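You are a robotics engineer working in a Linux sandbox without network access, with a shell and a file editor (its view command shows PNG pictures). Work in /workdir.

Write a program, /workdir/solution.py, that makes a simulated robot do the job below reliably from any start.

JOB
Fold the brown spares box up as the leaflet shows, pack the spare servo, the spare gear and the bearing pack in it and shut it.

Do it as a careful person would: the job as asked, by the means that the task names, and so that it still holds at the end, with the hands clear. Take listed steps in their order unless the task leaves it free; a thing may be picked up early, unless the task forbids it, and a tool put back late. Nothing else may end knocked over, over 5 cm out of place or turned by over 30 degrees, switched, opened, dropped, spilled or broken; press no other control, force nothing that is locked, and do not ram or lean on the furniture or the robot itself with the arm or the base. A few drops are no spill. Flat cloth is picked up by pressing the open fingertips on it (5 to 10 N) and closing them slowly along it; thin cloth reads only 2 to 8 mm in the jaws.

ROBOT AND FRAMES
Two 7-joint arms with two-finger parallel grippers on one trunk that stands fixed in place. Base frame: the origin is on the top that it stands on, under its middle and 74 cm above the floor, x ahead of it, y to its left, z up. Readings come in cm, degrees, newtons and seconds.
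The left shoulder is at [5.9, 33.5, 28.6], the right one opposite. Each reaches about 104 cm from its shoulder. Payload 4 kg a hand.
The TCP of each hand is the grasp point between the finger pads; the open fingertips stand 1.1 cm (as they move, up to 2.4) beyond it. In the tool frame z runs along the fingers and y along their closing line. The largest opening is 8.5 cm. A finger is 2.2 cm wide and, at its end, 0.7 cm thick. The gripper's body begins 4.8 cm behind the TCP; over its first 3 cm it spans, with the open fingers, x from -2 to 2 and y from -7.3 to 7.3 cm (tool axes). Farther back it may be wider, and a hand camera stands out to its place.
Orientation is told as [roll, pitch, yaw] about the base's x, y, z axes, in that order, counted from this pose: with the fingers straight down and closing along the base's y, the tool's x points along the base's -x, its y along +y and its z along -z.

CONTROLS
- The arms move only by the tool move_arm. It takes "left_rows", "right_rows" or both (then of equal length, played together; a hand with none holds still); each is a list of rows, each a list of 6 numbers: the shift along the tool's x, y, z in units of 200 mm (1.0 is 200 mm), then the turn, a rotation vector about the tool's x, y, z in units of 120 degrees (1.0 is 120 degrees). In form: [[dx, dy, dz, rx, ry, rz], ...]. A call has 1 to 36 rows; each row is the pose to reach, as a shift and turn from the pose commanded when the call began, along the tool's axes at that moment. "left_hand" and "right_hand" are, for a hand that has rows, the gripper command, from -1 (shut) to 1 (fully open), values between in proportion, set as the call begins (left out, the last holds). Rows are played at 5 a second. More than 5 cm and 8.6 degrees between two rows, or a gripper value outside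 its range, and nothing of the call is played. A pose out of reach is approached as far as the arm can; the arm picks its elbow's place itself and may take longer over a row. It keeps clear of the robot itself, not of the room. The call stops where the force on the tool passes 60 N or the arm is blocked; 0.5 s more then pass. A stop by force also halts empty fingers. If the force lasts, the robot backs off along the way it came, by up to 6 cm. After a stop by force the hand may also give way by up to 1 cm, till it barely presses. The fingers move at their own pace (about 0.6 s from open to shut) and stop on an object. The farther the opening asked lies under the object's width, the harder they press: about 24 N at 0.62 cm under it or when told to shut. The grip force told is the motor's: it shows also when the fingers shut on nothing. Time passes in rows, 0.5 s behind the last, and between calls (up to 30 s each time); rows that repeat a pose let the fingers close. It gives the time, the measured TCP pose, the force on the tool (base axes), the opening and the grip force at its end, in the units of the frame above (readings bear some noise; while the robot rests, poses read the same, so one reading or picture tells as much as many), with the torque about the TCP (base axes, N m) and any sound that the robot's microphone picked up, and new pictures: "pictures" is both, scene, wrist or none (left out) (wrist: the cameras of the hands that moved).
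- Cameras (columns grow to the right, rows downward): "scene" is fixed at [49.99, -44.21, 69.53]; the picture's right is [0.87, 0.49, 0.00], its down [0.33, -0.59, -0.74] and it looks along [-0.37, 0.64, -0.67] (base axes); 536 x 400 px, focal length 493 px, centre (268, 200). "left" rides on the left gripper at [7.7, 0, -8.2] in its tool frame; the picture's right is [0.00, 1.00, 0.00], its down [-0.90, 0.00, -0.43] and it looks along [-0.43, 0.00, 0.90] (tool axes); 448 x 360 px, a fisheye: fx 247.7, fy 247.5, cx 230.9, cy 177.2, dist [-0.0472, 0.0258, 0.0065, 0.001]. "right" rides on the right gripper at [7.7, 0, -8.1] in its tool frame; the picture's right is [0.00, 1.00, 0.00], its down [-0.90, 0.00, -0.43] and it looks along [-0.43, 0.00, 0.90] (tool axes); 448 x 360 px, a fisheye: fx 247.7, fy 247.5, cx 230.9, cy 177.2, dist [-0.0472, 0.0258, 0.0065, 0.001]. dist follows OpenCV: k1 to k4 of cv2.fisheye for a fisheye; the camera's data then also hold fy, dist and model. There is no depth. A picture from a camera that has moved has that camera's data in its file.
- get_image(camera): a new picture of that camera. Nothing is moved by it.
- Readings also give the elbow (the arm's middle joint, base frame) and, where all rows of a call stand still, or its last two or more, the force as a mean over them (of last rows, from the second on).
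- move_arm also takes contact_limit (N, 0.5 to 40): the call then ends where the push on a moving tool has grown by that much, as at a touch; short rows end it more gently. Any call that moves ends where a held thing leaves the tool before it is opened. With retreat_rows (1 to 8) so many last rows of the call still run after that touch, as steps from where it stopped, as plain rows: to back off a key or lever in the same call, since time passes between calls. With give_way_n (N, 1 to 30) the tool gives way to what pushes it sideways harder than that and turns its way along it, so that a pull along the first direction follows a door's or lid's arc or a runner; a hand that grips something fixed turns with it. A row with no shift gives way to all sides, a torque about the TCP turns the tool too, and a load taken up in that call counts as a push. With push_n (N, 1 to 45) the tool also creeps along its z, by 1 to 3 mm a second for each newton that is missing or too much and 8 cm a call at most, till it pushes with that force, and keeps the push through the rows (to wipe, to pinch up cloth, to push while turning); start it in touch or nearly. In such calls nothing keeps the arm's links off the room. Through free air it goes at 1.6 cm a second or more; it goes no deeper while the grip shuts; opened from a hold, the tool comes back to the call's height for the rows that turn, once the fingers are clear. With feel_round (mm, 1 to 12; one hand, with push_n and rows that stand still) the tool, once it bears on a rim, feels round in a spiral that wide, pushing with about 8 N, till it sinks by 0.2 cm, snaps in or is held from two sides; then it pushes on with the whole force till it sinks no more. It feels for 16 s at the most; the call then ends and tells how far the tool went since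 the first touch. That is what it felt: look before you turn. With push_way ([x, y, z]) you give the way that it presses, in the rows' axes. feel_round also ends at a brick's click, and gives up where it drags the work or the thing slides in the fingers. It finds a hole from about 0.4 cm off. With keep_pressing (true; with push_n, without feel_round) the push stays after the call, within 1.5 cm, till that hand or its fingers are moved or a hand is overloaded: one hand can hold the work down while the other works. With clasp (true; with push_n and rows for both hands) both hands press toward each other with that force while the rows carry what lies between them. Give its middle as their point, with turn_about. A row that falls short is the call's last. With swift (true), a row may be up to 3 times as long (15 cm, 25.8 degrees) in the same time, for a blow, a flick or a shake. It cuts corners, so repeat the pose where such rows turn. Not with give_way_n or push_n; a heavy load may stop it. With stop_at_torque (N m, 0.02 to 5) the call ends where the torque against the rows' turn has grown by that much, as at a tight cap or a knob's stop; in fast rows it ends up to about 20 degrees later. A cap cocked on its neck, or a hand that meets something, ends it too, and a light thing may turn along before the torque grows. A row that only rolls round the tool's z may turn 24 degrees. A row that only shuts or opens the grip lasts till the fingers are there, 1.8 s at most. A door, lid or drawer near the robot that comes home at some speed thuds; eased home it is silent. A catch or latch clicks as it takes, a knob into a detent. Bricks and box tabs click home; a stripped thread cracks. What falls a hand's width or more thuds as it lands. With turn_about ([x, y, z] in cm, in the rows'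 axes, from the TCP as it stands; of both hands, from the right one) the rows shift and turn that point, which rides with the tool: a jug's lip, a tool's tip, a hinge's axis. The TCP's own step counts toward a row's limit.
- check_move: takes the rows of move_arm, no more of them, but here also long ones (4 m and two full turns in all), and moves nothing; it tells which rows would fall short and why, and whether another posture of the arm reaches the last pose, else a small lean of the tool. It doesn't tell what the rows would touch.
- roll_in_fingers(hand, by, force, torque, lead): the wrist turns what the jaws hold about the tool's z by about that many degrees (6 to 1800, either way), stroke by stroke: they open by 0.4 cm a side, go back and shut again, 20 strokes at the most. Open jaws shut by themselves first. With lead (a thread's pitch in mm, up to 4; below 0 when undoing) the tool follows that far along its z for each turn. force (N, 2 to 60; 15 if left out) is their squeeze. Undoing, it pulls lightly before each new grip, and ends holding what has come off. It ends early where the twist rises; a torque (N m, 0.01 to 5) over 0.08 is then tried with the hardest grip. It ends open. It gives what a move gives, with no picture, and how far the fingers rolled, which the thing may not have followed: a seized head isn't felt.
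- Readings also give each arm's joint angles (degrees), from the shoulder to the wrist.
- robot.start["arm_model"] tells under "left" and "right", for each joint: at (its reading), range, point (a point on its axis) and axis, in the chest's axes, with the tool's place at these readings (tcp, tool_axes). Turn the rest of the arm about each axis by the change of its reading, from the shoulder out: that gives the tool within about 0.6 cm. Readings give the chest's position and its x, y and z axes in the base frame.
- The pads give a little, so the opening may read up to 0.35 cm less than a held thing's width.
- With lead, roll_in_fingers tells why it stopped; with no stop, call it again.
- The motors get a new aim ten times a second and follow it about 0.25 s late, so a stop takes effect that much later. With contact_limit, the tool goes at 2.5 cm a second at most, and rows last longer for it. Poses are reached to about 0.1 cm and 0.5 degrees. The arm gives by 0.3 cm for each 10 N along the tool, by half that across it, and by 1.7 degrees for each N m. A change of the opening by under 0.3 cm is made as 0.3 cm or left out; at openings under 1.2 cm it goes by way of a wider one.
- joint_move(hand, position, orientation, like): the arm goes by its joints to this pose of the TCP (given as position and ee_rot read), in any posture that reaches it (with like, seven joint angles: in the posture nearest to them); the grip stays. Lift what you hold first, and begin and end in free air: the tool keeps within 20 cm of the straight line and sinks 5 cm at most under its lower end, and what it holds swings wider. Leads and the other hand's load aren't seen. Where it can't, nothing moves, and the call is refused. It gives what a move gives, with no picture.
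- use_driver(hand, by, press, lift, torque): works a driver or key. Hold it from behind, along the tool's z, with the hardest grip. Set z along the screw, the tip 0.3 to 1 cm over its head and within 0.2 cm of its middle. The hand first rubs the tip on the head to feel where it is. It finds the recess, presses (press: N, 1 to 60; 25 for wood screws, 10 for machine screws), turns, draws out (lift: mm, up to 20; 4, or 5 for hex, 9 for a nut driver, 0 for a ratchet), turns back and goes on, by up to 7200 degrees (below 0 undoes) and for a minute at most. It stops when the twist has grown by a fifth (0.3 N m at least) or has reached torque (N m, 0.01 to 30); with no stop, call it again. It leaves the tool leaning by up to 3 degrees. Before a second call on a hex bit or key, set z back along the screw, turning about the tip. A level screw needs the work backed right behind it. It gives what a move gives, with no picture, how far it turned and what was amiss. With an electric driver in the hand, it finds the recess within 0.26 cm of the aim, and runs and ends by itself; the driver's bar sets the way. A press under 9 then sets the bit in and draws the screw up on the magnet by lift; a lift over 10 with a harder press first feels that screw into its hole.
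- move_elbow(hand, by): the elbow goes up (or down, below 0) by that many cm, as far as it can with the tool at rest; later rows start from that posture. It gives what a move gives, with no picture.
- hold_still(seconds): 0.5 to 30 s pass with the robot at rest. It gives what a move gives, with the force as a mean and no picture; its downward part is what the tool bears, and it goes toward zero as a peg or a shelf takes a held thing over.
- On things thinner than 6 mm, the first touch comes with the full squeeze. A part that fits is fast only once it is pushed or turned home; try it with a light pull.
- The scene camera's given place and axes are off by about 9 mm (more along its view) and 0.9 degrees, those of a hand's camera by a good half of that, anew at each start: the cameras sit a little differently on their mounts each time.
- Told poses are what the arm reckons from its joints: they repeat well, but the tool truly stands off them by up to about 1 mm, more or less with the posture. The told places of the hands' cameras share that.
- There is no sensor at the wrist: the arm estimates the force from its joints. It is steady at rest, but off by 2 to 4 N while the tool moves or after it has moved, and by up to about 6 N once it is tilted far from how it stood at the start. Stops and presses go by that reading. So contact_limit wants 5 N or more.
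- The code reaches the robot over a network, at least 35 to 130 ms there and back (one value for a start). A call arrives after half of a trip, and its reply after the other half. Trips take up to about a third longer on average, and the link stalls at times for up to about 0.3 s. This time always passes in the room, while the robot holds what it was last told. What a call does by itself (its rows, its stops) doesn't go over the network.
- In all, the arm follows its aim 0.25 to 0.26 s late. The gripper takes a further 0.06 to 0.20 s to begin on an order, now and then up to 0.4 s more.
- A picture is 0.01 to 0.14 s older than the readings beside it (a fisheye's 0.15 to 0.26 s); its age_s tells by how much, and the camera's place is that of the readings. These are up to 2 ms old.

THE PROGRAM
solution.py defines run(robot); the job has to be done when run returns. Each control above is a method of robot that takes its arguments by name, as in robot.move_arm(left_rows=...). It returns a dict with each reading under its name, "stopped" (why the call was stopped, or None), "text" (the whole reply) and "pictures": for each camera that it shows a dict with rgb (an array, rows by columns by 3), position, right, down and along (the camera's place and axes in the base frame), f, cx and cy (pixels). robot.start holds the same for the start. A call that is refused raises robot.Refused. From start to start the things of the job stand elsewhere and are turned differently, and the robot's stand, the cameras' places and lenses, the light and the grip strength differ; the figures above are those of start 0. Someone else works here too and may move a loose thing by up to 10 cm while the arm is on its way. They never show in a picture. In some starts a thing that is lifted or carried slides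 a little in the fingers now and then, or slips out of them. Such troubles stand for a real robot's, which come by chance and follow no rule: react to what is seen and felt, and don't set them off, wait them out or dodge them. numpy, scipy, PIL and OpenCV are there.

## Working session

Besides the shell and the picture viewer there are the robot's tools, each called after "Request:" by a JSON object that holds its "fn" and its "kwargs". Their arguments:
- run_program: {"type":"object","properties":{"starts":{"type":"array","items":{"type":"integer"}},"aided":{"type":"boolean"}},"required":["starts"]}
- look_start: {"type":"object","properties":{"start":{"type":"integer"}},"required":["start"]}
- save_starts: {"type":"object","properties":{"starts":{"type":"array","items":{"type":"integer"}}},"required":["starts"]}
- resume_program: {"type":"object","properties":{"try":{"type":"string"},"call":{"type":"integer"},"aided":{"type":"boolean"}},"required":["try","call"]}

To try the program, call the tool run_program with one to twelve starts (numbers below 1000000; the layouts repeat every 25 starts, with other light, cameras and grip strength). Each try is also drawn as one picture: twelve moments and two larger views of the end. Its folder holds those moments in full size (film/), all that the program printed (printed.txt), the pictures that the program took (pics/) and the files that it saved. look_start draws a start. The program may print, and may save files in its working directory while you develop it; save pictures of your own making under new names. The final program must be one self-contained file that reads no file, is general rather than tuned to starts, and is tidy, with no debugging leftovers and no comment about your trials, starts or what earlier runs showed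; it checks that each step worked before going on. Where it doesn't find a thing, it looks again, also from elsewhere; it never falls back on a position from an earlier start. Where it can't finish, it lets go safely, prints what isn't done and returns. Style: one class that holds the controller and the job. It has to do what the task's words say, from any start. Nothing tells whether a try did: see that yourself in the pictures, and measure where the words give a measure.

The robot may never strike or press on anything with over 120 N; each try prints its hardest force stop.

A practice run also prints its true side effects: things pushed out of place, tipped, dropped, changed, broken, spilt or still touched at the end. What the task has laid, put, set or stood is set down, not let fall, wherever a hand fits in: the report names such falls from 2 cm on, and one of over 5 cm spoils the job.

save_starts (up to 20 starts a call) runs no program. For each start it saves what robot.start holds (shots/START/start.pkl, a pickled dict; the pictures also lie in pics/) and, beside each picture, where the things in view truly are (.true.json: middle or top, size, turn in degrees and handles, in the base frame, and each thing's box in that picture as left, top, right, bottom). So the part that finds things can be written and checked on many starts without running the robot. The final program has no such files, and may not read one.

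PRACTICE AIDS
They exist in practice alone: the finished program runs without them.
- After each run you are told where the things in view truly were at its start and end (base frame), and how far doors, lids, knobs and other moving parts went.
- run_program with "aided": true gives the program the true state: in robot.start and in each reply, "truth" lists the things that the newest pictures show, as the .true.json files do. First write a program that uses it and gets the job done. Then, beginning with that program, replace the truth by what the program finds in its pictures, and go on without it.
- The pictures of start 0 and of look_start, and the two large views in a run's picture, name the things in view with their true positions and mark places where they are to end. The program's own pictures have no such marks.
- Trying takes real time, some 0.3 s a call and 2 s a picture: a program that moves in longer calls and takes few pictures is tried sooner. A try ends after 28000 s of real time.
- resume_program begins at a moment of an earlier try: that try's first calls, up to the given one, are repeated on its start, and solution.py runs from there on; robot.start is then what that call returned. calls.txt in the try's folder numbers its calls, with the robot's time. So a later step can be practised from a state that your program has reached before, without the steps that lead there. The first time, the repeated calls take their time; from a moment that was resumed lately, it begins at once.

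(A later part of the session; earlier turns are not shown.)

View /workdir/my/scenes2.png

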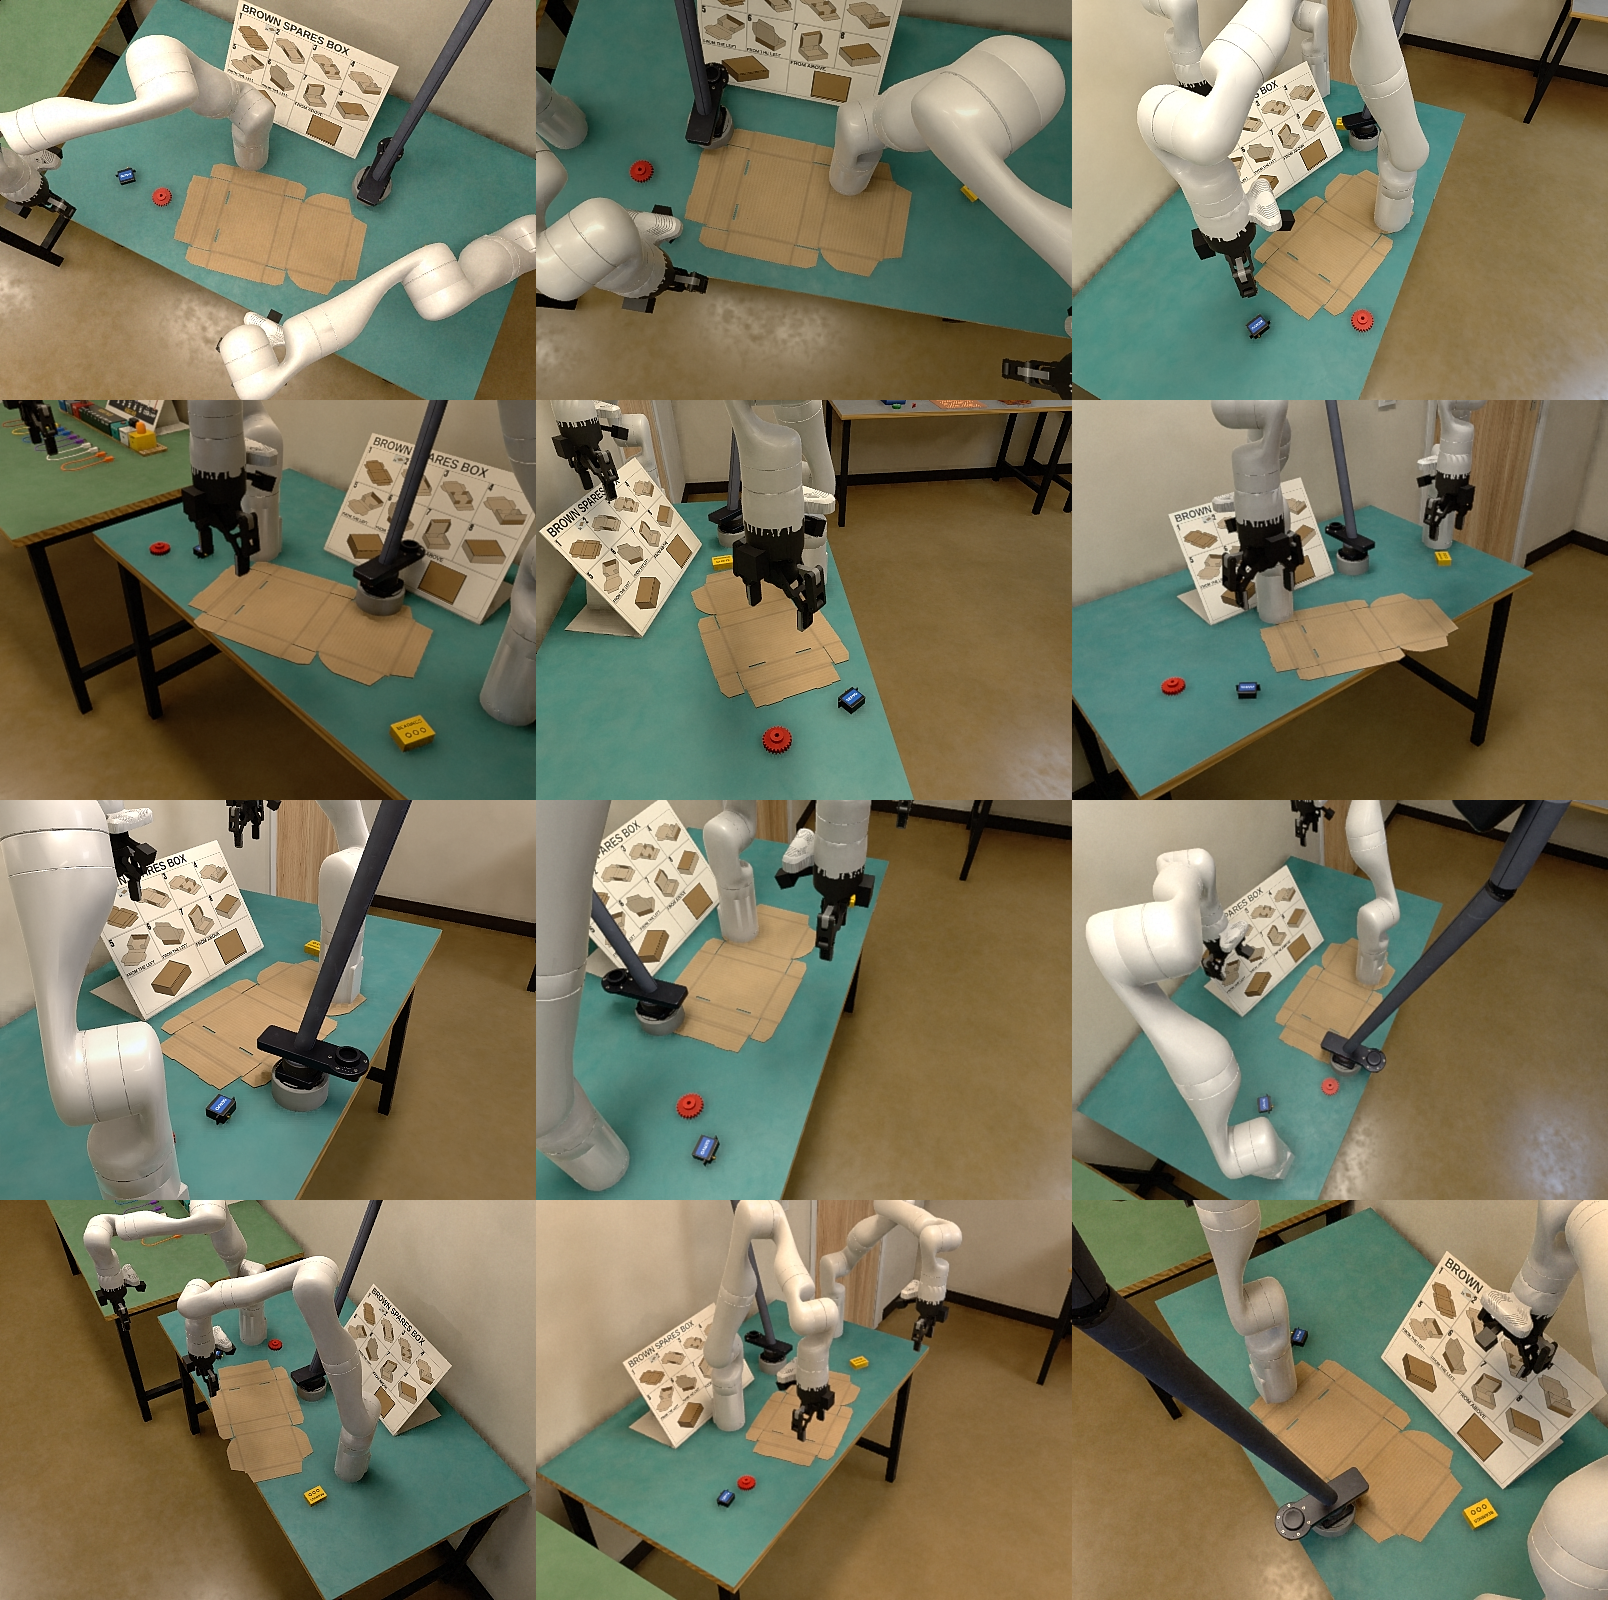

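```bash
cd /workdir; pip list 2>/dev/null | head -40; python3 -c "
import pickle, numpy as np
from PIL import Image
ims=[]
for s in (1,2,5,6,10,11,14,16):
    d=pickle.load(open(f'shots/{s}/start.pkl','rb'))
    ims.append(d['pictures']['left']['rgb']);ims.append(d['pictures']['right']['rgb'])
rows=[np.hstack(ims[i*4:i*4+4]) for i in range(4)]
Image.fromarray(np.vstack(rows)).save('my/hands.png')
"
```

```text
(no output)
```

View /workdir/my/hands.png

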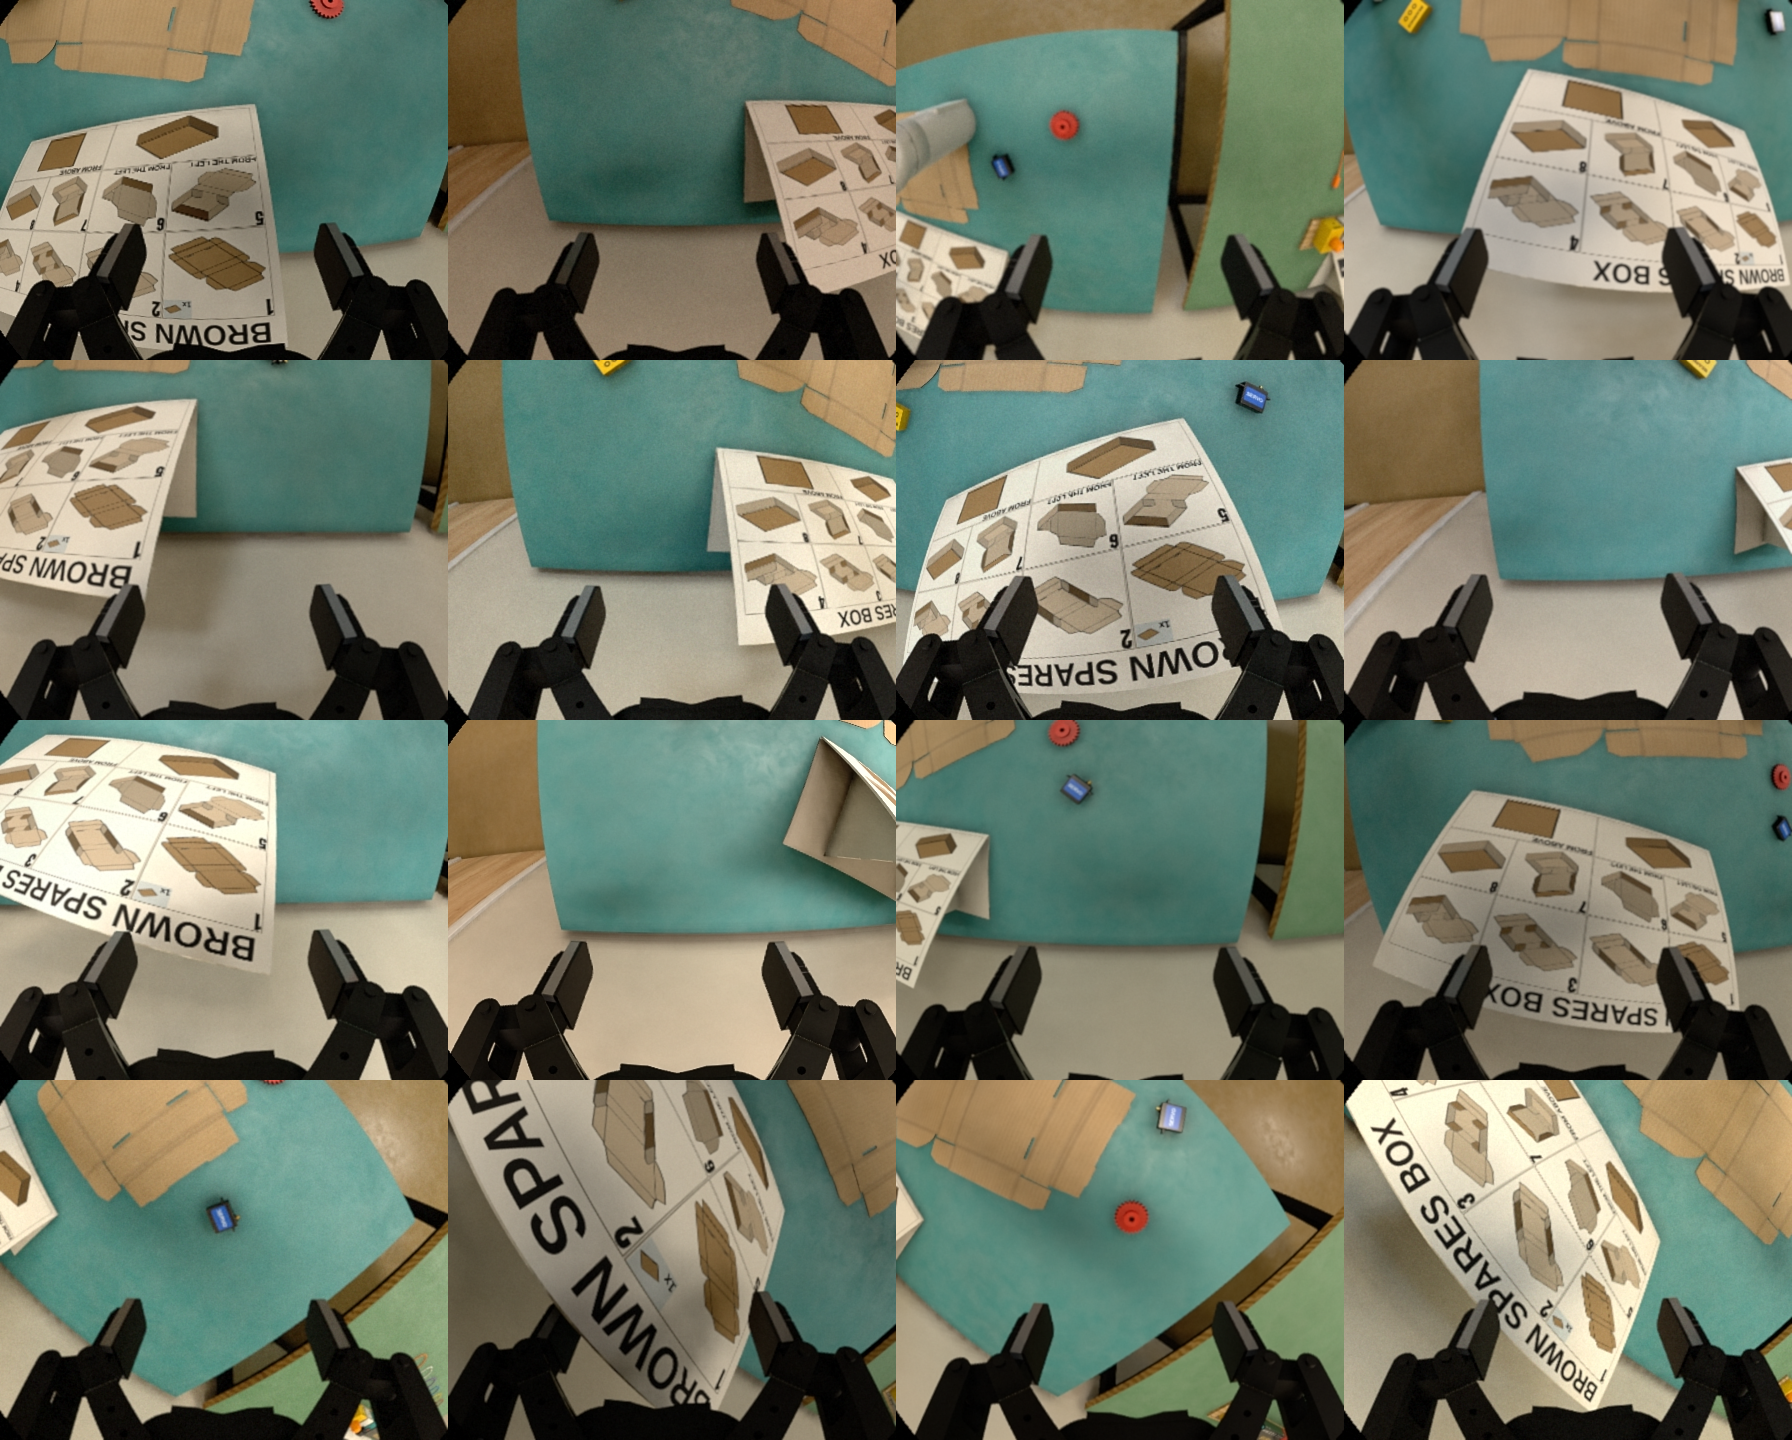

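```bash
cd /workdir; cat > my/lib0.py <<'E'
import numpy as np, cv2, pickle
from scipy.spatial.transform import Rotation as Rot, Slerp
R0 = np.diag([-1.0, 1.0, -1.0])
def unit(v):
    v=np.asarray(v,float); return v/np.linalg.norm(v)
def rpy(a): return Rot.from_euler('xyz', a, degrees=True).as_matrix() @ R0
def to_rpy(R): return Rot.from_matrix(R @ R0.T).as_euler('xyz', degrees=True)
def frame(z, y):
    z=unit(z); y=np.asarray(y,float); y=unit(y-z*(y@z)); return np.column_stack([np.cross(y,z),y,z])
def rays(pic, uv):
    uv=np.asarray(uv,float).reshape(-1,2)
    x=(uv[:,0]-pic['cx'])/pic['f']; y=(uv[:,1]-pic['cy'])/pic.get('fy',pic['f'])
    if pic.get('model')=='fisheye':
        k=pic['dist']; rd=np.hypot(x,y); th=rd.copy()
        for _ in range(8):
            t2=th*th; th=rd/(1+t2*(k[0]+t2*(k[1]+t2*(k[2]+t2*k[3]))))
        s=np.sin(th)/np.maximum(rd,1e-9); d=np.column_stack([x*s,y*s,np.cos(th)])
    else: d=np.column_stack([x,y,np.ones_like(x)]); d/=np.linalg.norm(d,axis=1)[:,None]
    return d@np.array([pic['right'],pic['down'],pic['along']])
def on_plane(pic, uv, z=0.0):
    d=rays(pic,uv); p=np.asarray(pic['position']); return p+d*((z-p[2])/d[:,2])[:,None]
def project(pic, P):
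    P=np.asarray(P,float); c=(P-np.asarray(pic['position']))@np.array([pic['right'],pic['down'],pic['along']]).T
    if pic.get('model')=='fisheye':
        k=pic['dist']; r=np.hypot(c[...,0],c[...,1]); th=np.arctan2(r,c[...,2]); t2=th*th
        s=th*(1+t2*(k[0]+t2*(k[1]+t2*(k[2]+t2*k[3]))))/np.maximum(r,1e-9)
    else: s=1/np.maximum(c[...,2],1e-6)
    return np.stack([pic['cx']+pic['f']*c[...,0]*s, pic['cy']+pic.get('fy',pic['f'])*c[...,1]*s],-1)
CAM_P=np.array([7.7,0,-8.15]); CAM_A=unit([-0.43,0,0.90])
def cam_pose(pos, along, right):
    a=unit(along); r=np.asarray(right,float); r=unit(r-a*(r@a)); d=np.cross(a,r)
    C=np.column_stack([r,d,a]); Ct=np.column_stack([[0,1,0],np.cross(CAM_A,[0,1,0]),CAM_A])
    R=C@Ct.T
    return np.asarray(pos)-R@CAM_P, R
class Base:
    def __init__(s, robot):
        s.r=robot; s.last=robot.start
        s.p={h:np.array(robot.start[h+'_position']) for h in('left','right')}
        s.R={h:rpy(robot.start[h+'_ee_rot']) for h in('left','right')}
    def rows(s,h,poses):
        return [[*(s.R[h].T@(p-s.p[h])/20), *(Rot.from_matrix(s.R[h].T@R).as_rotvec(degrees=True)/120)] for p,R in poses]
    def line(s,h,p,R=None,step=4.0,rstep=8.0):
        R=s.R[h] if R is None else R; p=np.asarray(p,float)
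        rv=Rot.from_matrix(s.R[h].T@R).as_rotvec()
        n=int(max(1,np.ceil(np.linalg.norm(p-s.p[h])/step),np.ceil(np.degrees(np.linalg.norm(rv))/rstep)))
        return [(s.p[h]+(p-s.p[h])*k/n, s.R[h]@Rot.from_rotvec(rv*k/n).as_matrix()) for k in range(1,n+1)]
    def play(s,h,poses,grip=None,**kw):
        for i in range(0,len(poses),36):
            ch=poses[i:i+36]
            a={h+'_rows':s.rows(h,ch)}
            if grip is not None: a[h+'_hand']=grip
            o=s.last=s.r.move_arm(**a,**kw)
            if o['stopped']:
                print('stopped',o['stopped']); s.p[h]=np.array(o[h+'_position']); s.R[h]=rpy(o[h+'_ee_rot']); return o
            s.p[h],s.R[h]=ch[-1]
        e=np.linalg.norm(np.array(o[h+'_position'])-s.p[h])
        if e>0.5: print('off by',e,o['text'])
        return o
    def go(s,h,p,R=None,grip=None,step=4.0,**kw): return s.play(h,s.line(h,p,R,step),grip,**kw)
E
python3 - <<'E'
import sys; sys.path.insert(0,'/workdir/my')
from lib0 import *
d=pickle.load(open('/workdir/shots/6/start.pkl','rb'))
P=d['pictures']
print(on_plane(P['left'],[[288,59],[50,143]]))
print(on_plane(P['scene'],[[168,238],[271,165]]))
def tri(ps):
    A=0;b=0
    for p,uv in ps:
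        r=rays(p,uv)[0]; M=np.eye(3)-np.outer(r,r); A=A+M; b=b+M@p['position']
    return np.linalg.solve(A,b)
print(tri([(P['scene'],[107,142]),(P['left'],[392,290])]))
E
```

```text
[[ 28.37540377   6.66995621   0.        ]
 [ 39.95983983 -35.17030567   0.        ]]
[[ 2.98495094e+01  4.37283339e+00  1.42108547e-14]
 [ 3.54890832e+01 -3.38628615e+01 -1.42108547e-14]]
[42.0468428   9.43530604 27.140971  ]
```

```bash
cd /workdir; cat > my/e1.py <<'E'
def run(robot):
    b=Base(robot)
    A=np.array([29,5.5,0.]); B=np.array([37,-34.5,0]); C=np.array([42,9.0,27.1])
    u=unit(B-A); v=C-A; v=unit(v-u*(v@u)); n=np.cross(u,v)
    print(u,v,n)
    b.go('left',[30,0,42])
    out=[]
    for i,(a,c) in enumerate([(6,22),(16,22),(26,22),(36,22),(36,13),(26,13),(16,13),(6,13)]):
        pt=A+u*a+v*c
        al=unit(-n+np.array([0,0,-0.35]))
        p,R=cam_pose(pt-al*17,al,-u)
        print(p,to_rpy(R))
        o=b.go('left',p,R)
        robot.hold_still(seconds=0.5)
        o=robot.get_image(camera='left')
        print(o.keys())
        out.append(o['pictures']['left'])
    pickle.dump((out,A,u,v),open('leaf.pkl','wb'))
E
cat my/lib0.py my/e1.py > solution.py
```

```text
(no output)
```

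Request:
{"fn": "run_program", "kwargs": {"starts": [6]}}

```text
start 6: the program ran to its end; ended at 23 s after 25 calls; force stops 0; side effects: none; picture: runs/004_start6/film.png
truly, at the start (base frame, cm): brown spares box middle [8.8, -17.6, 0.2], turned 168.0 degrees; spare servo middle [24.5, 16.8, 1.0], turned 75.0 degrees; brown spares box inside top [8.8, -17.8, 0.3], turned 168.0 degrees; spare gear middle [7.3, 9.0, 1.0], turned -72.0 degrees; bearing pack middle [21.6, -44.3, 1.1], turned -123.0 degrees; box leaflet middle [43.7, -11.5, 13.3], turned -75.0 degrees; brown spares box left front ear middle [22.8, -10.2, 0.2], turned to -0.0 degrees (shut 90.0, open 0.0); brown spares box left side middle [20.6, -20.2, 0.2], turned to 0.0 degrees (shut 90.0, open 0.0); brown spares box inner wall middle [12.1, -2.5, 0.2], turned to 0.0 degrees (shut 90.0, open 0.0); brown spares box wall top middle [11.6, -5.1, 0.2], turned to -0.0 degrees (shut 90.0, open 0.0); brown spares box front wall middle [11.0, -7.8, 0.2], turned to -0.0 degrees (shut 90.0, open 0.0); brown spares box left back ear middle [18.5, -30.0, 0.2], turned to 0.0 degrees (shut 90.0, open 0.0)
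truly, at the end (base frame, cm): brown spares box middle [8.8, -17.6, 0.2], turned 168.0 degrees; spare servo middle [24.5, 16.8, 1.0], turned 75.0 degrees; brown spares box inside top [8.8, -17.8, 0.3], turned 168.0 degrees; spare gear middle [7.3, 9.0, 1.0], turned -72.0 degrees; bearing pack middle [21.6, -44.3, 1.1], turned -123.0 degrees; box leaflet middle [43.7, -11.5, 13.3], turned -75.0 degrees; brown spares box left front ear middle [22.8, -10.2, 0.2], turned to -0.0 degrees (shut 90.0, open 0.0); brown spares box inner wall middle [12.1, -2.5, 0.2], turned to 0.0 degrees (shut 90.0, open 0.0); brown spares box wall top middle [11.6, -5.1, 0.2], turned to -0.0 degrees (shut 90.0, open 0.0); brown spares box front wall middle [11.0, -7.8, 0.2], turned to -0.0 degrees (shut 90.0, open 0.0); brown spares box left side middle [20.6, -20.2, 0.2], turned to 0.0 degrees (shut 90.0, open 0.0); brown spares box left back ear middle [18.5, -30.0, 0.2], turned to 0.0 degrees (shut 90.0, open 0.0); brown spares box back wall middle [6.7, -27.5, 0.2], turned to -0.0 degrees (shut 90.0, open 0.0); brown spares box right side middle [-2.9, -15.1, 0.2], turned to 0.0 degrees (shut 90.0, open 0.0)
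truly, parts that move: brown spares box left front ear turns from 90 (shut) to 0 (open) degrees: -0 at the start, -0 to -0 on the way, -0 at the end; brown spares box left side turns from 90 (shut) to 0 (open) degrees: 0 at the start, 0 to 0 on the way, 0 at the end; brown spares box inner wall turns from 90 (shut) to 0 (open) degrees: 0 at the start, 0 to 0 on the way, 0 at the end; brown spares box wall top turns from 90 (shut) to 0 (open) degrees: -0 at the start, -0 to -0 on the way, -0 at the end; brown spares box front wall turns from 90 (shut) to 0 (open) degrees: -0 at the start, -0 to -0 on the way, -0 at the end; brown spares box left back ear turns from 90 (shut) to 0 (open) degrees: 0 at the start, 0 to 0 on the way, 0 at the end; brown spares box left lid wing turns from 90 (shut) to 0 (open) degrees: 0 at the start, 0 to 0 on the way, 0 at the end; brown spares box back wall turns from 90 (shut) to 0 (open) degrees: -0 at the start, -0 to -0 on the way, -0 at the end
[ 0.19611614 -0.98058068  0.        ] [0.43551677 0.08710335 0.89595655] [-0.87855768 -0.17571154  0.44414171]
[37.34913858  1.0510043  26.47764585] [ 7.95138670e-16 -2.29100098e+01  1.13099325e+01]
dict_keys(['stopped', 'text', 'taken', 'pictures'])
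[39.31029993 -8.75480246 26.47764585] [ 7.95138670e-16 -2.29100098e+01  1.13099325e+01]
dict_keys(['stopped', 'text', 'taken', 'pictures'])
[ 41.27146128 -18.56060921  26.47764585] [ 7.95138670e-16 -2.29100098e+01  1.13099325e+01]
dict_keys(['stopped', 'text', 'taken', 'pictures'])
[ 43.23262263 -28.36641597  26.47764585] [ 7.95138670e-16 -2.29100098e+01  1.13099325e+01]
dict_keys(['stopped', 'text', 'taken', 'pictures'])
[ 39.31297166 -29.15034617  18.41403687] [ 7.95138670e-16 -2.29100098e+01  1.13099325e+01]
dict_keys(['stopped', 'text', 'taken', 'pictures'])
[ 37.35181031 -19.34453941  18.41403687] [ 7.95138670e-16 -2.29100098e+01  1.13099325e+01]
dict_keys(['stopped', 'text', 'taken', 'pictures'])
[35.39064896 -9.53873265 18.41403687] [ 7.95138670e-16 -2.29100098e+01  1.13099325e+01]
dict_keys(['stopped', 'text', 'taken', 'pictures'])
[33.42948761  0.26707411 18.41403687] [ 7.95138670e-16 -2.29100098e+01  1.13099325e+01]
dict_keys(['stopped', 'text', 'taken', 'pictures'])
```

```bash
cd /workdir; ls -R runs/004_start6 | head -60; cat runs/004_start6/calls.txt | head -8; python3 - <<'E'
import sys; sys.path.insert(0,'/workdir/my')
from lib0 import *
import glob
f=glob.glob('/workdir/runs/004_start6/**/leaf.pkl',recursive=True)[0]
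out,A,u,v=pickle.load(open(f,'rb'))
ims=[]
for p,(a,c) in zip(out,[(6,22),(16,22),(26,22),(36,22),(36,13),(26,13),(16,13),(6,13)]):
    g=np.linspace(-7,7,640)
    X=A+u*(a+g[None,:,None])+v*(c-g[:,None,None])
    uv=project(p,X).astype(np.float32)
    ims.append(cv2.remap(p['rgb'],uv[...,0],uv[...,1],cv2.INTER_CUBIC))
cv2.imwrite('/workdir/my/leafA.png',np.vstack([np.hstack(ims[0:2]),np.hstack(ims[2:4])])[...,::-1])
cv2.imwrite('/workdir/my/leafB.png',np.vstack([np.hstack([ims[7],ims[6]]),np.hstack([ims[5],ims[4]])])[...,::-1])
E
```

```text
runs/004_start6:
calls.txt
film
film.png
leaf.pkl
pics
printed.txt
solution.py

runs/004_start6/film:
00_0s.png
01_0s.png
02_6s.png
03_6s.png
04_6s.png
05_12s.png
06_12s.png
07_18s.png
08_18s.png
09_18s.png
10_23s.png
11_23s.png

runs/004_start6/pics:
000_left.json
000_left.png
000_right.json
000_right.png
000_scene.json
000_scene.png
004_left.json
004_left.png
008_left.json
008_left.png
011_left.json
011_left.png
015_left.json
015_left.png
018_left.json
018_left.png
022_left.json
022_left.png
025_left.json
025_left.png
028_left.json
028_left.png
1 1.7 s move_arm
2 3.5 s move_arm
3 4.5 s hold_still
4 4.6 s get_image
5 6.5 s move_arm
6 7.5 s hold_still
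7 7.6 s get_image
8 8.8 s move_arm
```

View /workdir/my/leafA.png

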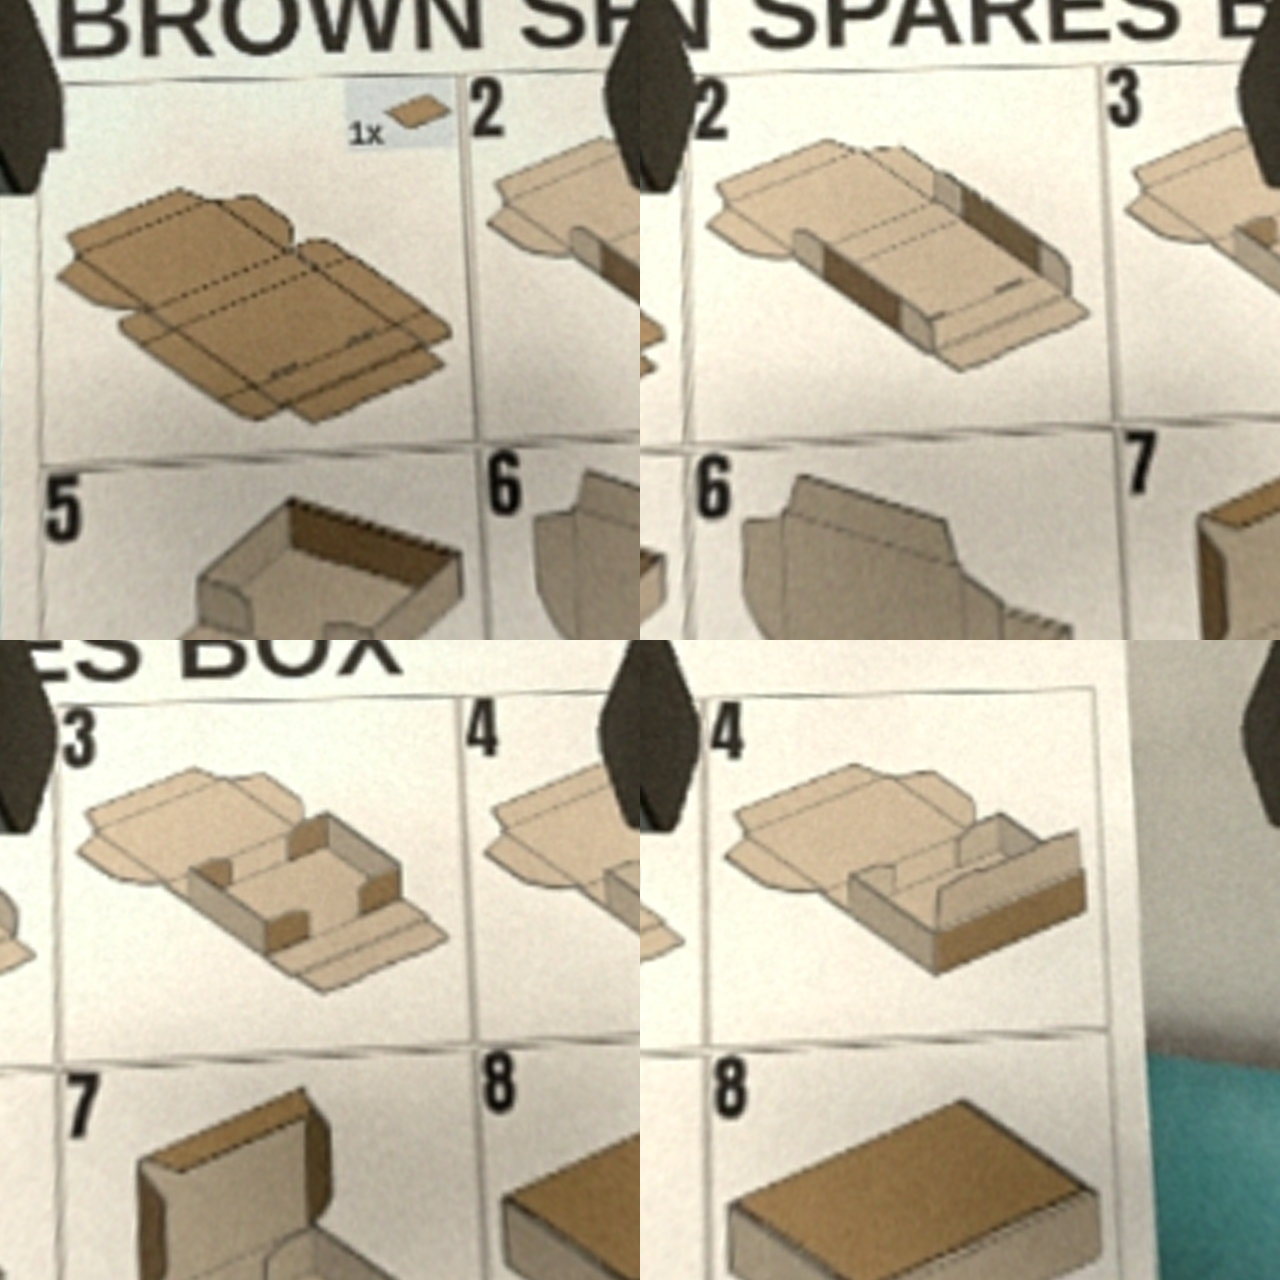

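View /workdir/my/leafB.png

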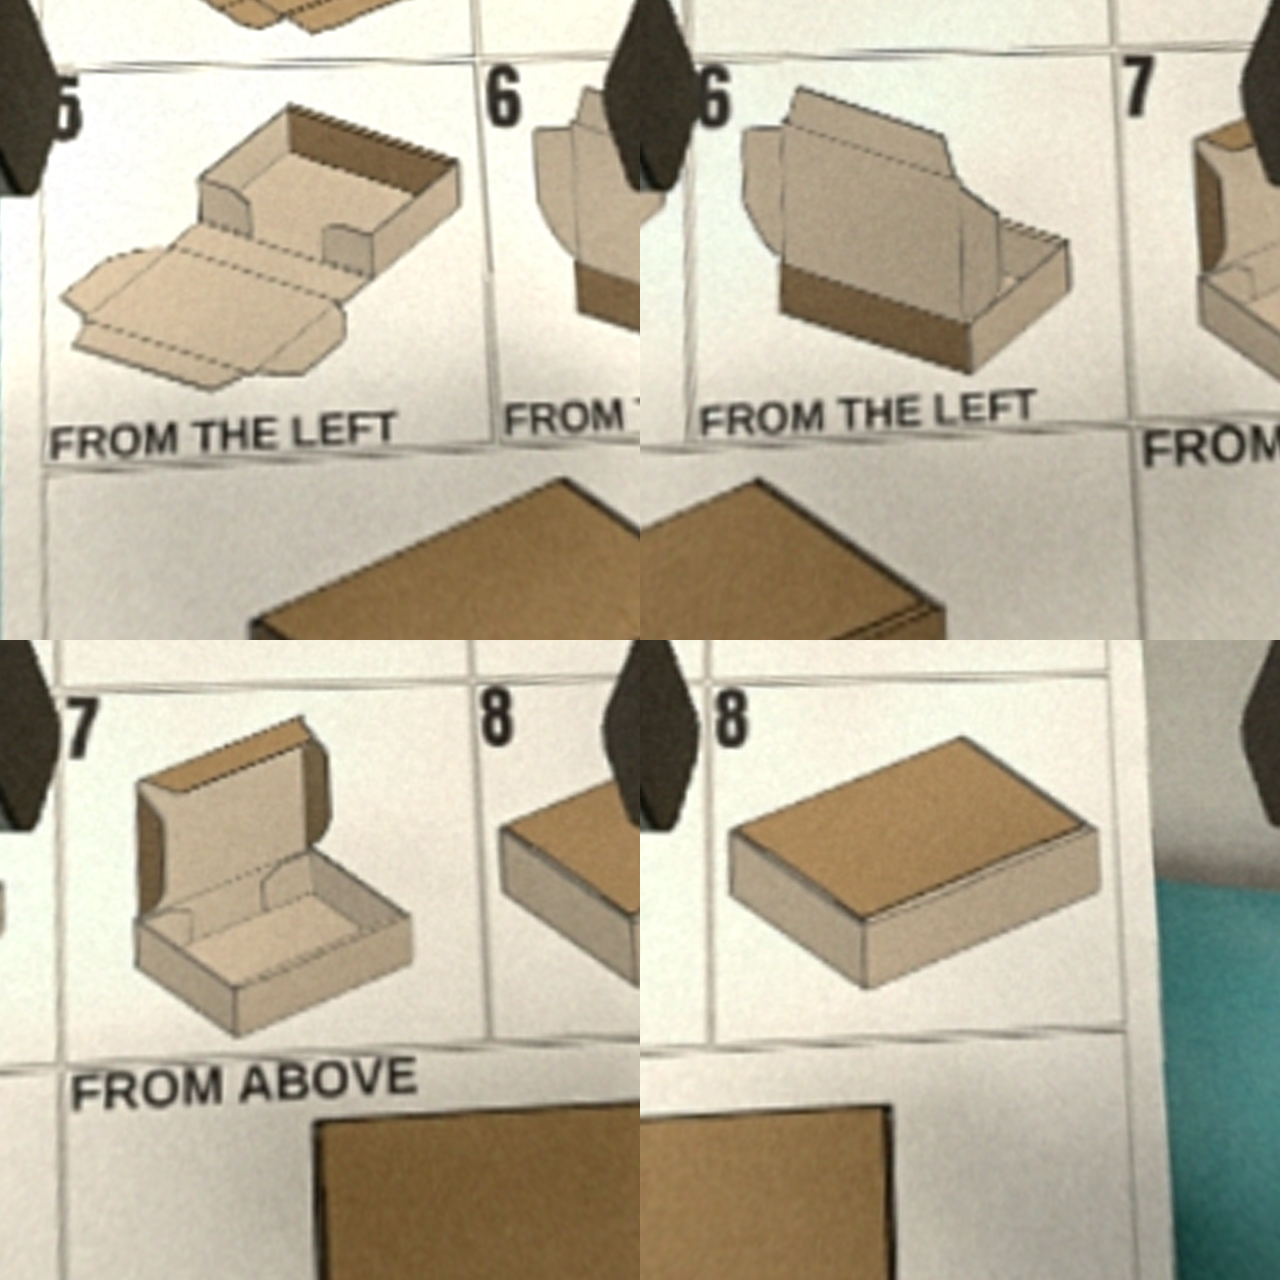

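```bash
cd /workdir; cat > my/e2.py <<'E'
def run(robot):
    b=Base(robot)
    T={t['name']:t for t in robot.start['truth']}
    c=np.array(T['brown spares box']['centre']); c[2]=0; yaw=np.radians(T['brown spares box']['yaw'])
    ex=np.array([np.cos(yaw),np.sin(yaw),0]); ey=np.array([-np.sin(yaw),np.cos(yaw),0])
    out=[]
    b.go('left',[40,40,35])
    for (x,y,h) in [(4,8,38),(7,-11,17),(7,3,17),(7,16,17),(7,26,17),(0,-11,19),(0,26,19)]:
        pt=c+ex*x+ey*y
        al=unit([-0.0,0,-1])
        p,R=cam_pose(pt-al*h,al,[0,1,0])
        o=b.go('right',p,R)
        robot.hold_still(seconds=0.5)
        o=robot.get_image(camera='right')
        out.append(o['pictures']['right'])
        for t in o['truth']: T[t['name']]=t
    print(o['text'])
    for t in T.values(): print(t)
    pickle.dump((out,T),open('top.pkl','wb'))
E
cat my/lib0.py my/e2.py > solution.py
```

```text
(no output)
```

Request:
{"fn": "run_program", "kwargs": {"starts": [22], "aided": true}}

```text
start 22: the program ran to its end; ended at 26 s after 22 calls; force stops 0; side effects: none; picture: runs/005_start22/film.png
truly, at the start (base frame, cm): brown spares box middle [25.5, -21.3, 0.2], turned 12.0 degrees; spare servo middle [25.2, -60.3, 1.0], turned 97.0 degrees; brown spares box inside top [25.4, -21.1, 0.3], turned 12.0 degrees; spare gear middle [26.5, -52.2, 1.0], turned 30.0 degrees; bearing pack middle [26.1, 18.0, 1.1], turned -119.0 degrees; brown spares box inner wall middle [28.7, -36.5, 0.2], turned to 0.0 degrees (shut 90.0, open 0.0); brown spares box right front ear middle [39.4, -28.8, 0.2], turned to -0.0 degrees (shut 90.0, open 0.0); brown spares box wall top middle [28.1, -33.8, 0.2], turned to -0.0 degrees (shut 90.0, open 0.0); brown spares box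 front wall middle [27.5, -31.1, 0.2], turned to -0.0 degrees (shut 90.0, open 0.0); brown spares box right back ear middle [35.2, -9.0, 0.2], turned to 0.0 degrees (shut 90.0, open 0.0); brown spares box right lid wing middle [32.1, 0.5, 0.2], turned to 0.0 degrees (shut 90.0, open 0.0); brown spares box right side middle [37.3, -18.8, 0.2], turned to 0.0 degrees (shut 90.0, open 0.0); brown spares box left front ear middle [15.8, -33.8, 0.2], turned to -0.0 degrees (shut 90.0, open 0.0); brown spares box back wall middle [23.4, -11.4, 0.2], turned to -0.0 degrees (shut 90.0, open 0.0); brown spares box lid middle [21.4, -2.1, 0.2], turned to 0.0 degrees (shut 90.0, open 0.0)
truly, at the end (base frame, cm): brown spares box middle [25.5, -21.3, 0.2], turned 12.0 degrees; spare servo middle [25.2, -60.3, 1.0], turned 97.0 degrees; brown spares box inside top [25.4, -21.1, 0.3], turned 12.0 degrees; spare gear middle [26.5, -52.2, 1.0], turned 30.0 degrees; bearing pack middle [26.1, 18.0, 1.1], turned -119.0 degrees; brown spares box lid flap middle [19.5, 6.8, 0.2], turned to 0.0 degrees (shut 90.0, open 0.0); brown spares box lid middle [21.4, -2.1, 0.2], turned to 0.0 degrees (shut 90.0, open 0.0); brown spares box right lid wing middle [32.1, 0.5, 0.2], turned to 0.0 degrees (shut 90.0, open 0.0); brown spares box left lid wing middle [10.6, -4.1, 0.2], turned to 0.0 degrees (shut 90.0, open 0.0); brown spares box back wall middle [23.4, -11.4, 0.2], turned to -0.0 degrees (shut 90.0, open 0.0); brown spares box right back ear middle [35.2, -9.0, 0.2], turned to 0.0 degrees (shut 90.0, open 0.0); brown spares box left back ear middle [11.6, -14.0, 0.2], turned to 0.0 degrees (shut 90.0, open 0.0); brown spares box right side middle [37.3, -18.8, 0.2], turned to 0.0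 degrees (shut 90.0, open 0.0); brown spares box left side middle [13.6, -23.8, 0.2], turned to 0.0 degrees (shut 90.0, open 0.0); brown spares box front wall middle [27.5, -31.1, 0.2], turned to -0.0 degrees (shut 90.0, open 0.0); brown spares box right front ear middle [39.4, -28.8, 0.2], turned to -0.0 degrees (shut 90.0, open 0.0)
truly, parts that move: brown spares box inner wall turns from 90 (shut) to 0 (open) degrees: 0 at the start, 0 to 0 on the way, 0 at the end; brown spares box right front ear turns from 90 (shut) to 0 (open) degrees: -0 at the start, -0 to -0 on the way, -0 at the end; brown spares box wall top turns from 90 (shut) to 0 (open) degrees: -0 at the start, -0 to -0 on the way, -0 at the end; brown spares box front wall turns from 90 (shut) to 0 (open) degrees: -0 at the start, -0 to -0 on the way, -0 at the end; brown spares box right back ear turns from 90 (shut) to 0 (open) degrees: 0 at the start, 0 to 0 on the way, 0 at the end; brown spares box right lid wing turns from 90 (shut) to 0 (open) degrees: 0 at the start, 0 to 0 on the way, 0 at the end; brown spares box right side turns from 90 (shut) to 0 (open) degrees: 0 at the start, 0 to 0 on the way, 0 at the end; brown spares box left front ear turns from 90 (shut) to 0 (open) degrees: -0 at the start, -0 to -0 on the way, -0 at the end
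], 'moves': 'turns', 'axis': [-0.98, -0.21, 0.0], 'pivot': [38.8, -25.9, 0.2], 'now': -0.0, 'shut_open': [90.0, 0.0]}
{'name': 'brown spares box wall top', 'centre': [28.1, -33.8, 0.2], 'moves': 'turns', 'axis': [-0.98, -0.21, 0.0], 'pivot': [28.0, -33.5, 0.2], 'now': -0.0, 'shut_open': [90.0, 0.0]}
{'name': 'brown spares box front wall', 'centre': [27.5, -31.1, 0.2], 'moves': 'turns', 'axis': [-0.98, -0.21, 0.0], 'pivot': [27.0, -28.8, 0.2], 'now': -0.0, 'shut_open': [90.0, 0.0]}
{'name': 'brown spares box right back ear', 'centre': [35.2, -9.0, 0.2], 'handles': [[34.3, -7.1, 0.2]], 'moves': 'turns', 'axis': [0.98, 0.21, 0.0], 'pivot': [35.8, -11.6, 0.2], 'now': 0.0, 'shut_open': [90.0, 0.0]}
{'name': 'brown spares box right lid wing', 'centre': [32.1, 0.5, 0.2], 'handles': [[33.2, 1.9, 0.2]], 'moves': 'turns', 'axis': [0.21, -0.98, 0.0], 'pivot': [30.4, -0.2, 0.2], 'now': 0.0, 'shut_open': [90.0, 0.0]}
{'name': 'brown spares box right side', 'centre': [37.3, -18.8, 0.2], 'moves': 'turns', 'axis': [0.21, -0.98, 0.0], 'pivot': [34.9, -19.3, 0.2], 'now': 0.0, 'shut_open': [90.0, 0.0]}
{'name': 'brown spares box left front ear', 'centre': [15.8, -33.8, 0.2], 'handles': [[17.2, -35.8, 0.2]], 'moves': 'turns', 'axis': [-0.98, -0.21, 0.0], 'pivot': [15.1, -31.0, 0.2], 'now': -0.0, 'shut_open': [90.0, 0.0]}
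{'name': 'brown spares box back wall', 'centre': [23.4, -11.4, 0.2], 'moves': 'turns', 'axis': [0.98, 0.21, 0.0], 'pivot': [23.9, -13.8, 0.2], 'now': -0.0, 'shut_open': [90.0, 0.0]}
{'name': 'brown spares box lid', 'centre': [21.4, -2.1, 0.2], 'moves': 'turns', 'axis': [0.98, 0.21, 0.0], 'pivot': [22.9, -9.1, 0.2], 'now': 0.0, 'shut_open': [90.0, 0.0]}
{'name': 'brown spares box left back ear', 'centre': [11.6, -14.0, 0.2], 'handles': [[12.1, -11.8, 0.2]], 'moves': 'turns', 'axis': [0.98, 0.21, 0.0], 'pivot': [12.1, -16.6, 0.2], 'now': 0.0, 'shut_open': [90.0, 0.0]}
{'name': 'brown spares box left side', 'centre': [13.6, -23.8, 0.2], 'moves': 'turns', 'axis': [-0.21, 0.98, 0.0], 'pivot': [16.0, -23.3, 0.2], 'now': 0.0, 'shut_open': [90.0, 0.0]}
{'name': 'brown spares box left lid wing', 'centre': [10.6, -4.1, 0.2], 'handles': [[9.0, -3.3, 0.2]], 'moves': 'turns', 'axis': [-0.21, 0.98, 0.0], 'pivot': [12.4, -4.0, 0.2], 'now': 0.0, 'shut_open': [90.0, 0.0]}
{'name': 'brown spares box lid flap', 'centre': [19.5, 6.8, 0.2], 'handles': [[19.3, 8.0, 0.2]], 'moves': 'turns', 'axis': [0.98, 0.21, 0.0], 'pivot': [19.9, 4.9, 0.2], 'now': 0.0, 'shut_open': [90.0, 0.0]}
```

```bash
cd /workdir; python3 - <<'E'
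import sys; sys.path.insert(0,'/workdir/my')
from lib0 import *
out,T=pickle.load(open('/workdir/runs/005_start22/top.pkl','rb'))
c=np.array([25.47,-21.3,0]); 
d=np.array(T['brown spares box lid flap']['centre'])-np.array(T['brown spares box inner wall']['centre'])
yaw=np.arctan2(d[1],d[0])-np.pi/2; print(np.degrees(yaw))
ex=np.array([np.cos(yaw),np.sin(yaw),0]); ey=np.array([-np.sin(yaw),np.cos(yaw),0])
L=lambda p:np.round([(p-c)@ex,(p-c)@ey,p[2]],2)
for n,t in T.items():
    if 'pivot' in t: print(n[17:],'c',L(np.array(t['centre'])),'pivot',L(np.array(t['pivot'])),[L(np.array(h)) for h in t.get('handles',[])])
def ortho(p,x0,x1,y0,y1,s):
    gx=np.arange(x0*s,x1*s)/s; gy=np.arange(y0*s,y1*s)/s
    X=c+ey*gy[None,:,None]+ex*gx[:,None,None]+np.array([0,0,0.3])
    uv=project(p,X).astype(np.float32)
    im=cv2.remap(p['rgb'],uv[...,0],uv[...,1],cv2.INTER_CUBIC)
    for x in range(x0,x1):
        if x%2==0: cv2.putText(im,str(x),(0,(x-x0)*s+4),0,0.4,(255,255,0)); 
        for y in range(y0,y1): im[(x-x0)*s,(y-y0)*s]=(255,0,0)
    for y in range(y0,y1,2): cv2.putText(im,str(y),((y-y0)*s-6,10),0,0.4,(255,255,0))
    return im[...,::-1]
cv2.imwrite('/workdir/my/o0.png',ortho(out[0],-18,18,-22,34,25))
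cv2.imwrite('/workdir/my/o1.png',np.hstack([ortho(out[1],-2,16,-20,-2,45),ortho(out[3],-2,16,6,24,45)]))
cv2.imwrite('/workdir/my/o2.png',np.hstack([ortho(out[2],-2,16,-8,10,45),ortho(out[4],-2,16,16,34,45)]))
E
```

```text
11.995316726454726
inner wall c [  0.   -15.54   0.2 ] pivot [ 1.000e-02 -1.309e+01  2.000e-01] [array([ -0.02, -17.07,   0.2 ])]
right front ear c [ 12.07 -10.23   0.2 ] pivot [12.08 -7.27  0.2 ] [array([ 11.59, -12.48,   0.2 ])]
wall top c [ -0.03 -12.77   0.2 ] pivot [ -0.06 -12.46   0.2 ] []
front wall c [ -0.05 -10.01   0.2 ] pivot [-0.06 -7.65  0.2 ] []
right back ear c [12.07 10.01  0.2 ] pivot [12.12  7.34  0.2 ] [array([11.59, 12.05,  0.2 ])]
right lid wing c [11.02 19.95  0.2 ] pivot [ 9.21 19.61  0.2 ] [array([12.38, 21.09,  0.2 ])]
right side c [ 1.209e+01 -1.000e-02  2.000e-01] pivot [ 9.64 -0.    0.2 ] []
left front ear c [-12.06 -10.22   0.2 ] pivot [-12.16  -7.33   0.2 ] [array([-11.1 , -12.46,   0.2 ])]
back wall c [ 0.03 10.11  0.2 ] pivot [0.02 7.66 0.2 ] []
lid c [1.000e-02 1.963e+01 2.000e-01] pivot [ 0.02 12.47  0.2 ] []
left back ear c [-12.05  10.02   0.2 ] pivot [-12.1    7.38   0.2 ] [array([-11.1 ,  12.07,   0.2 ])]
left side c [-12.13   0.02   0.2 ] pivot [-9.68  0.01  0.2 ] []
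left lid wing c [-10.97  19.91   0.2 ] pivot [-9.19 19.64  0.2 ] [array([-12.37,  21.03,   0.2 ])]
lid flap c [ 0.   28.73  0.2 ] pivot [-0.   26.79  0.2 ] [array([ 0.05, 29.94,  0.2 ])]
```

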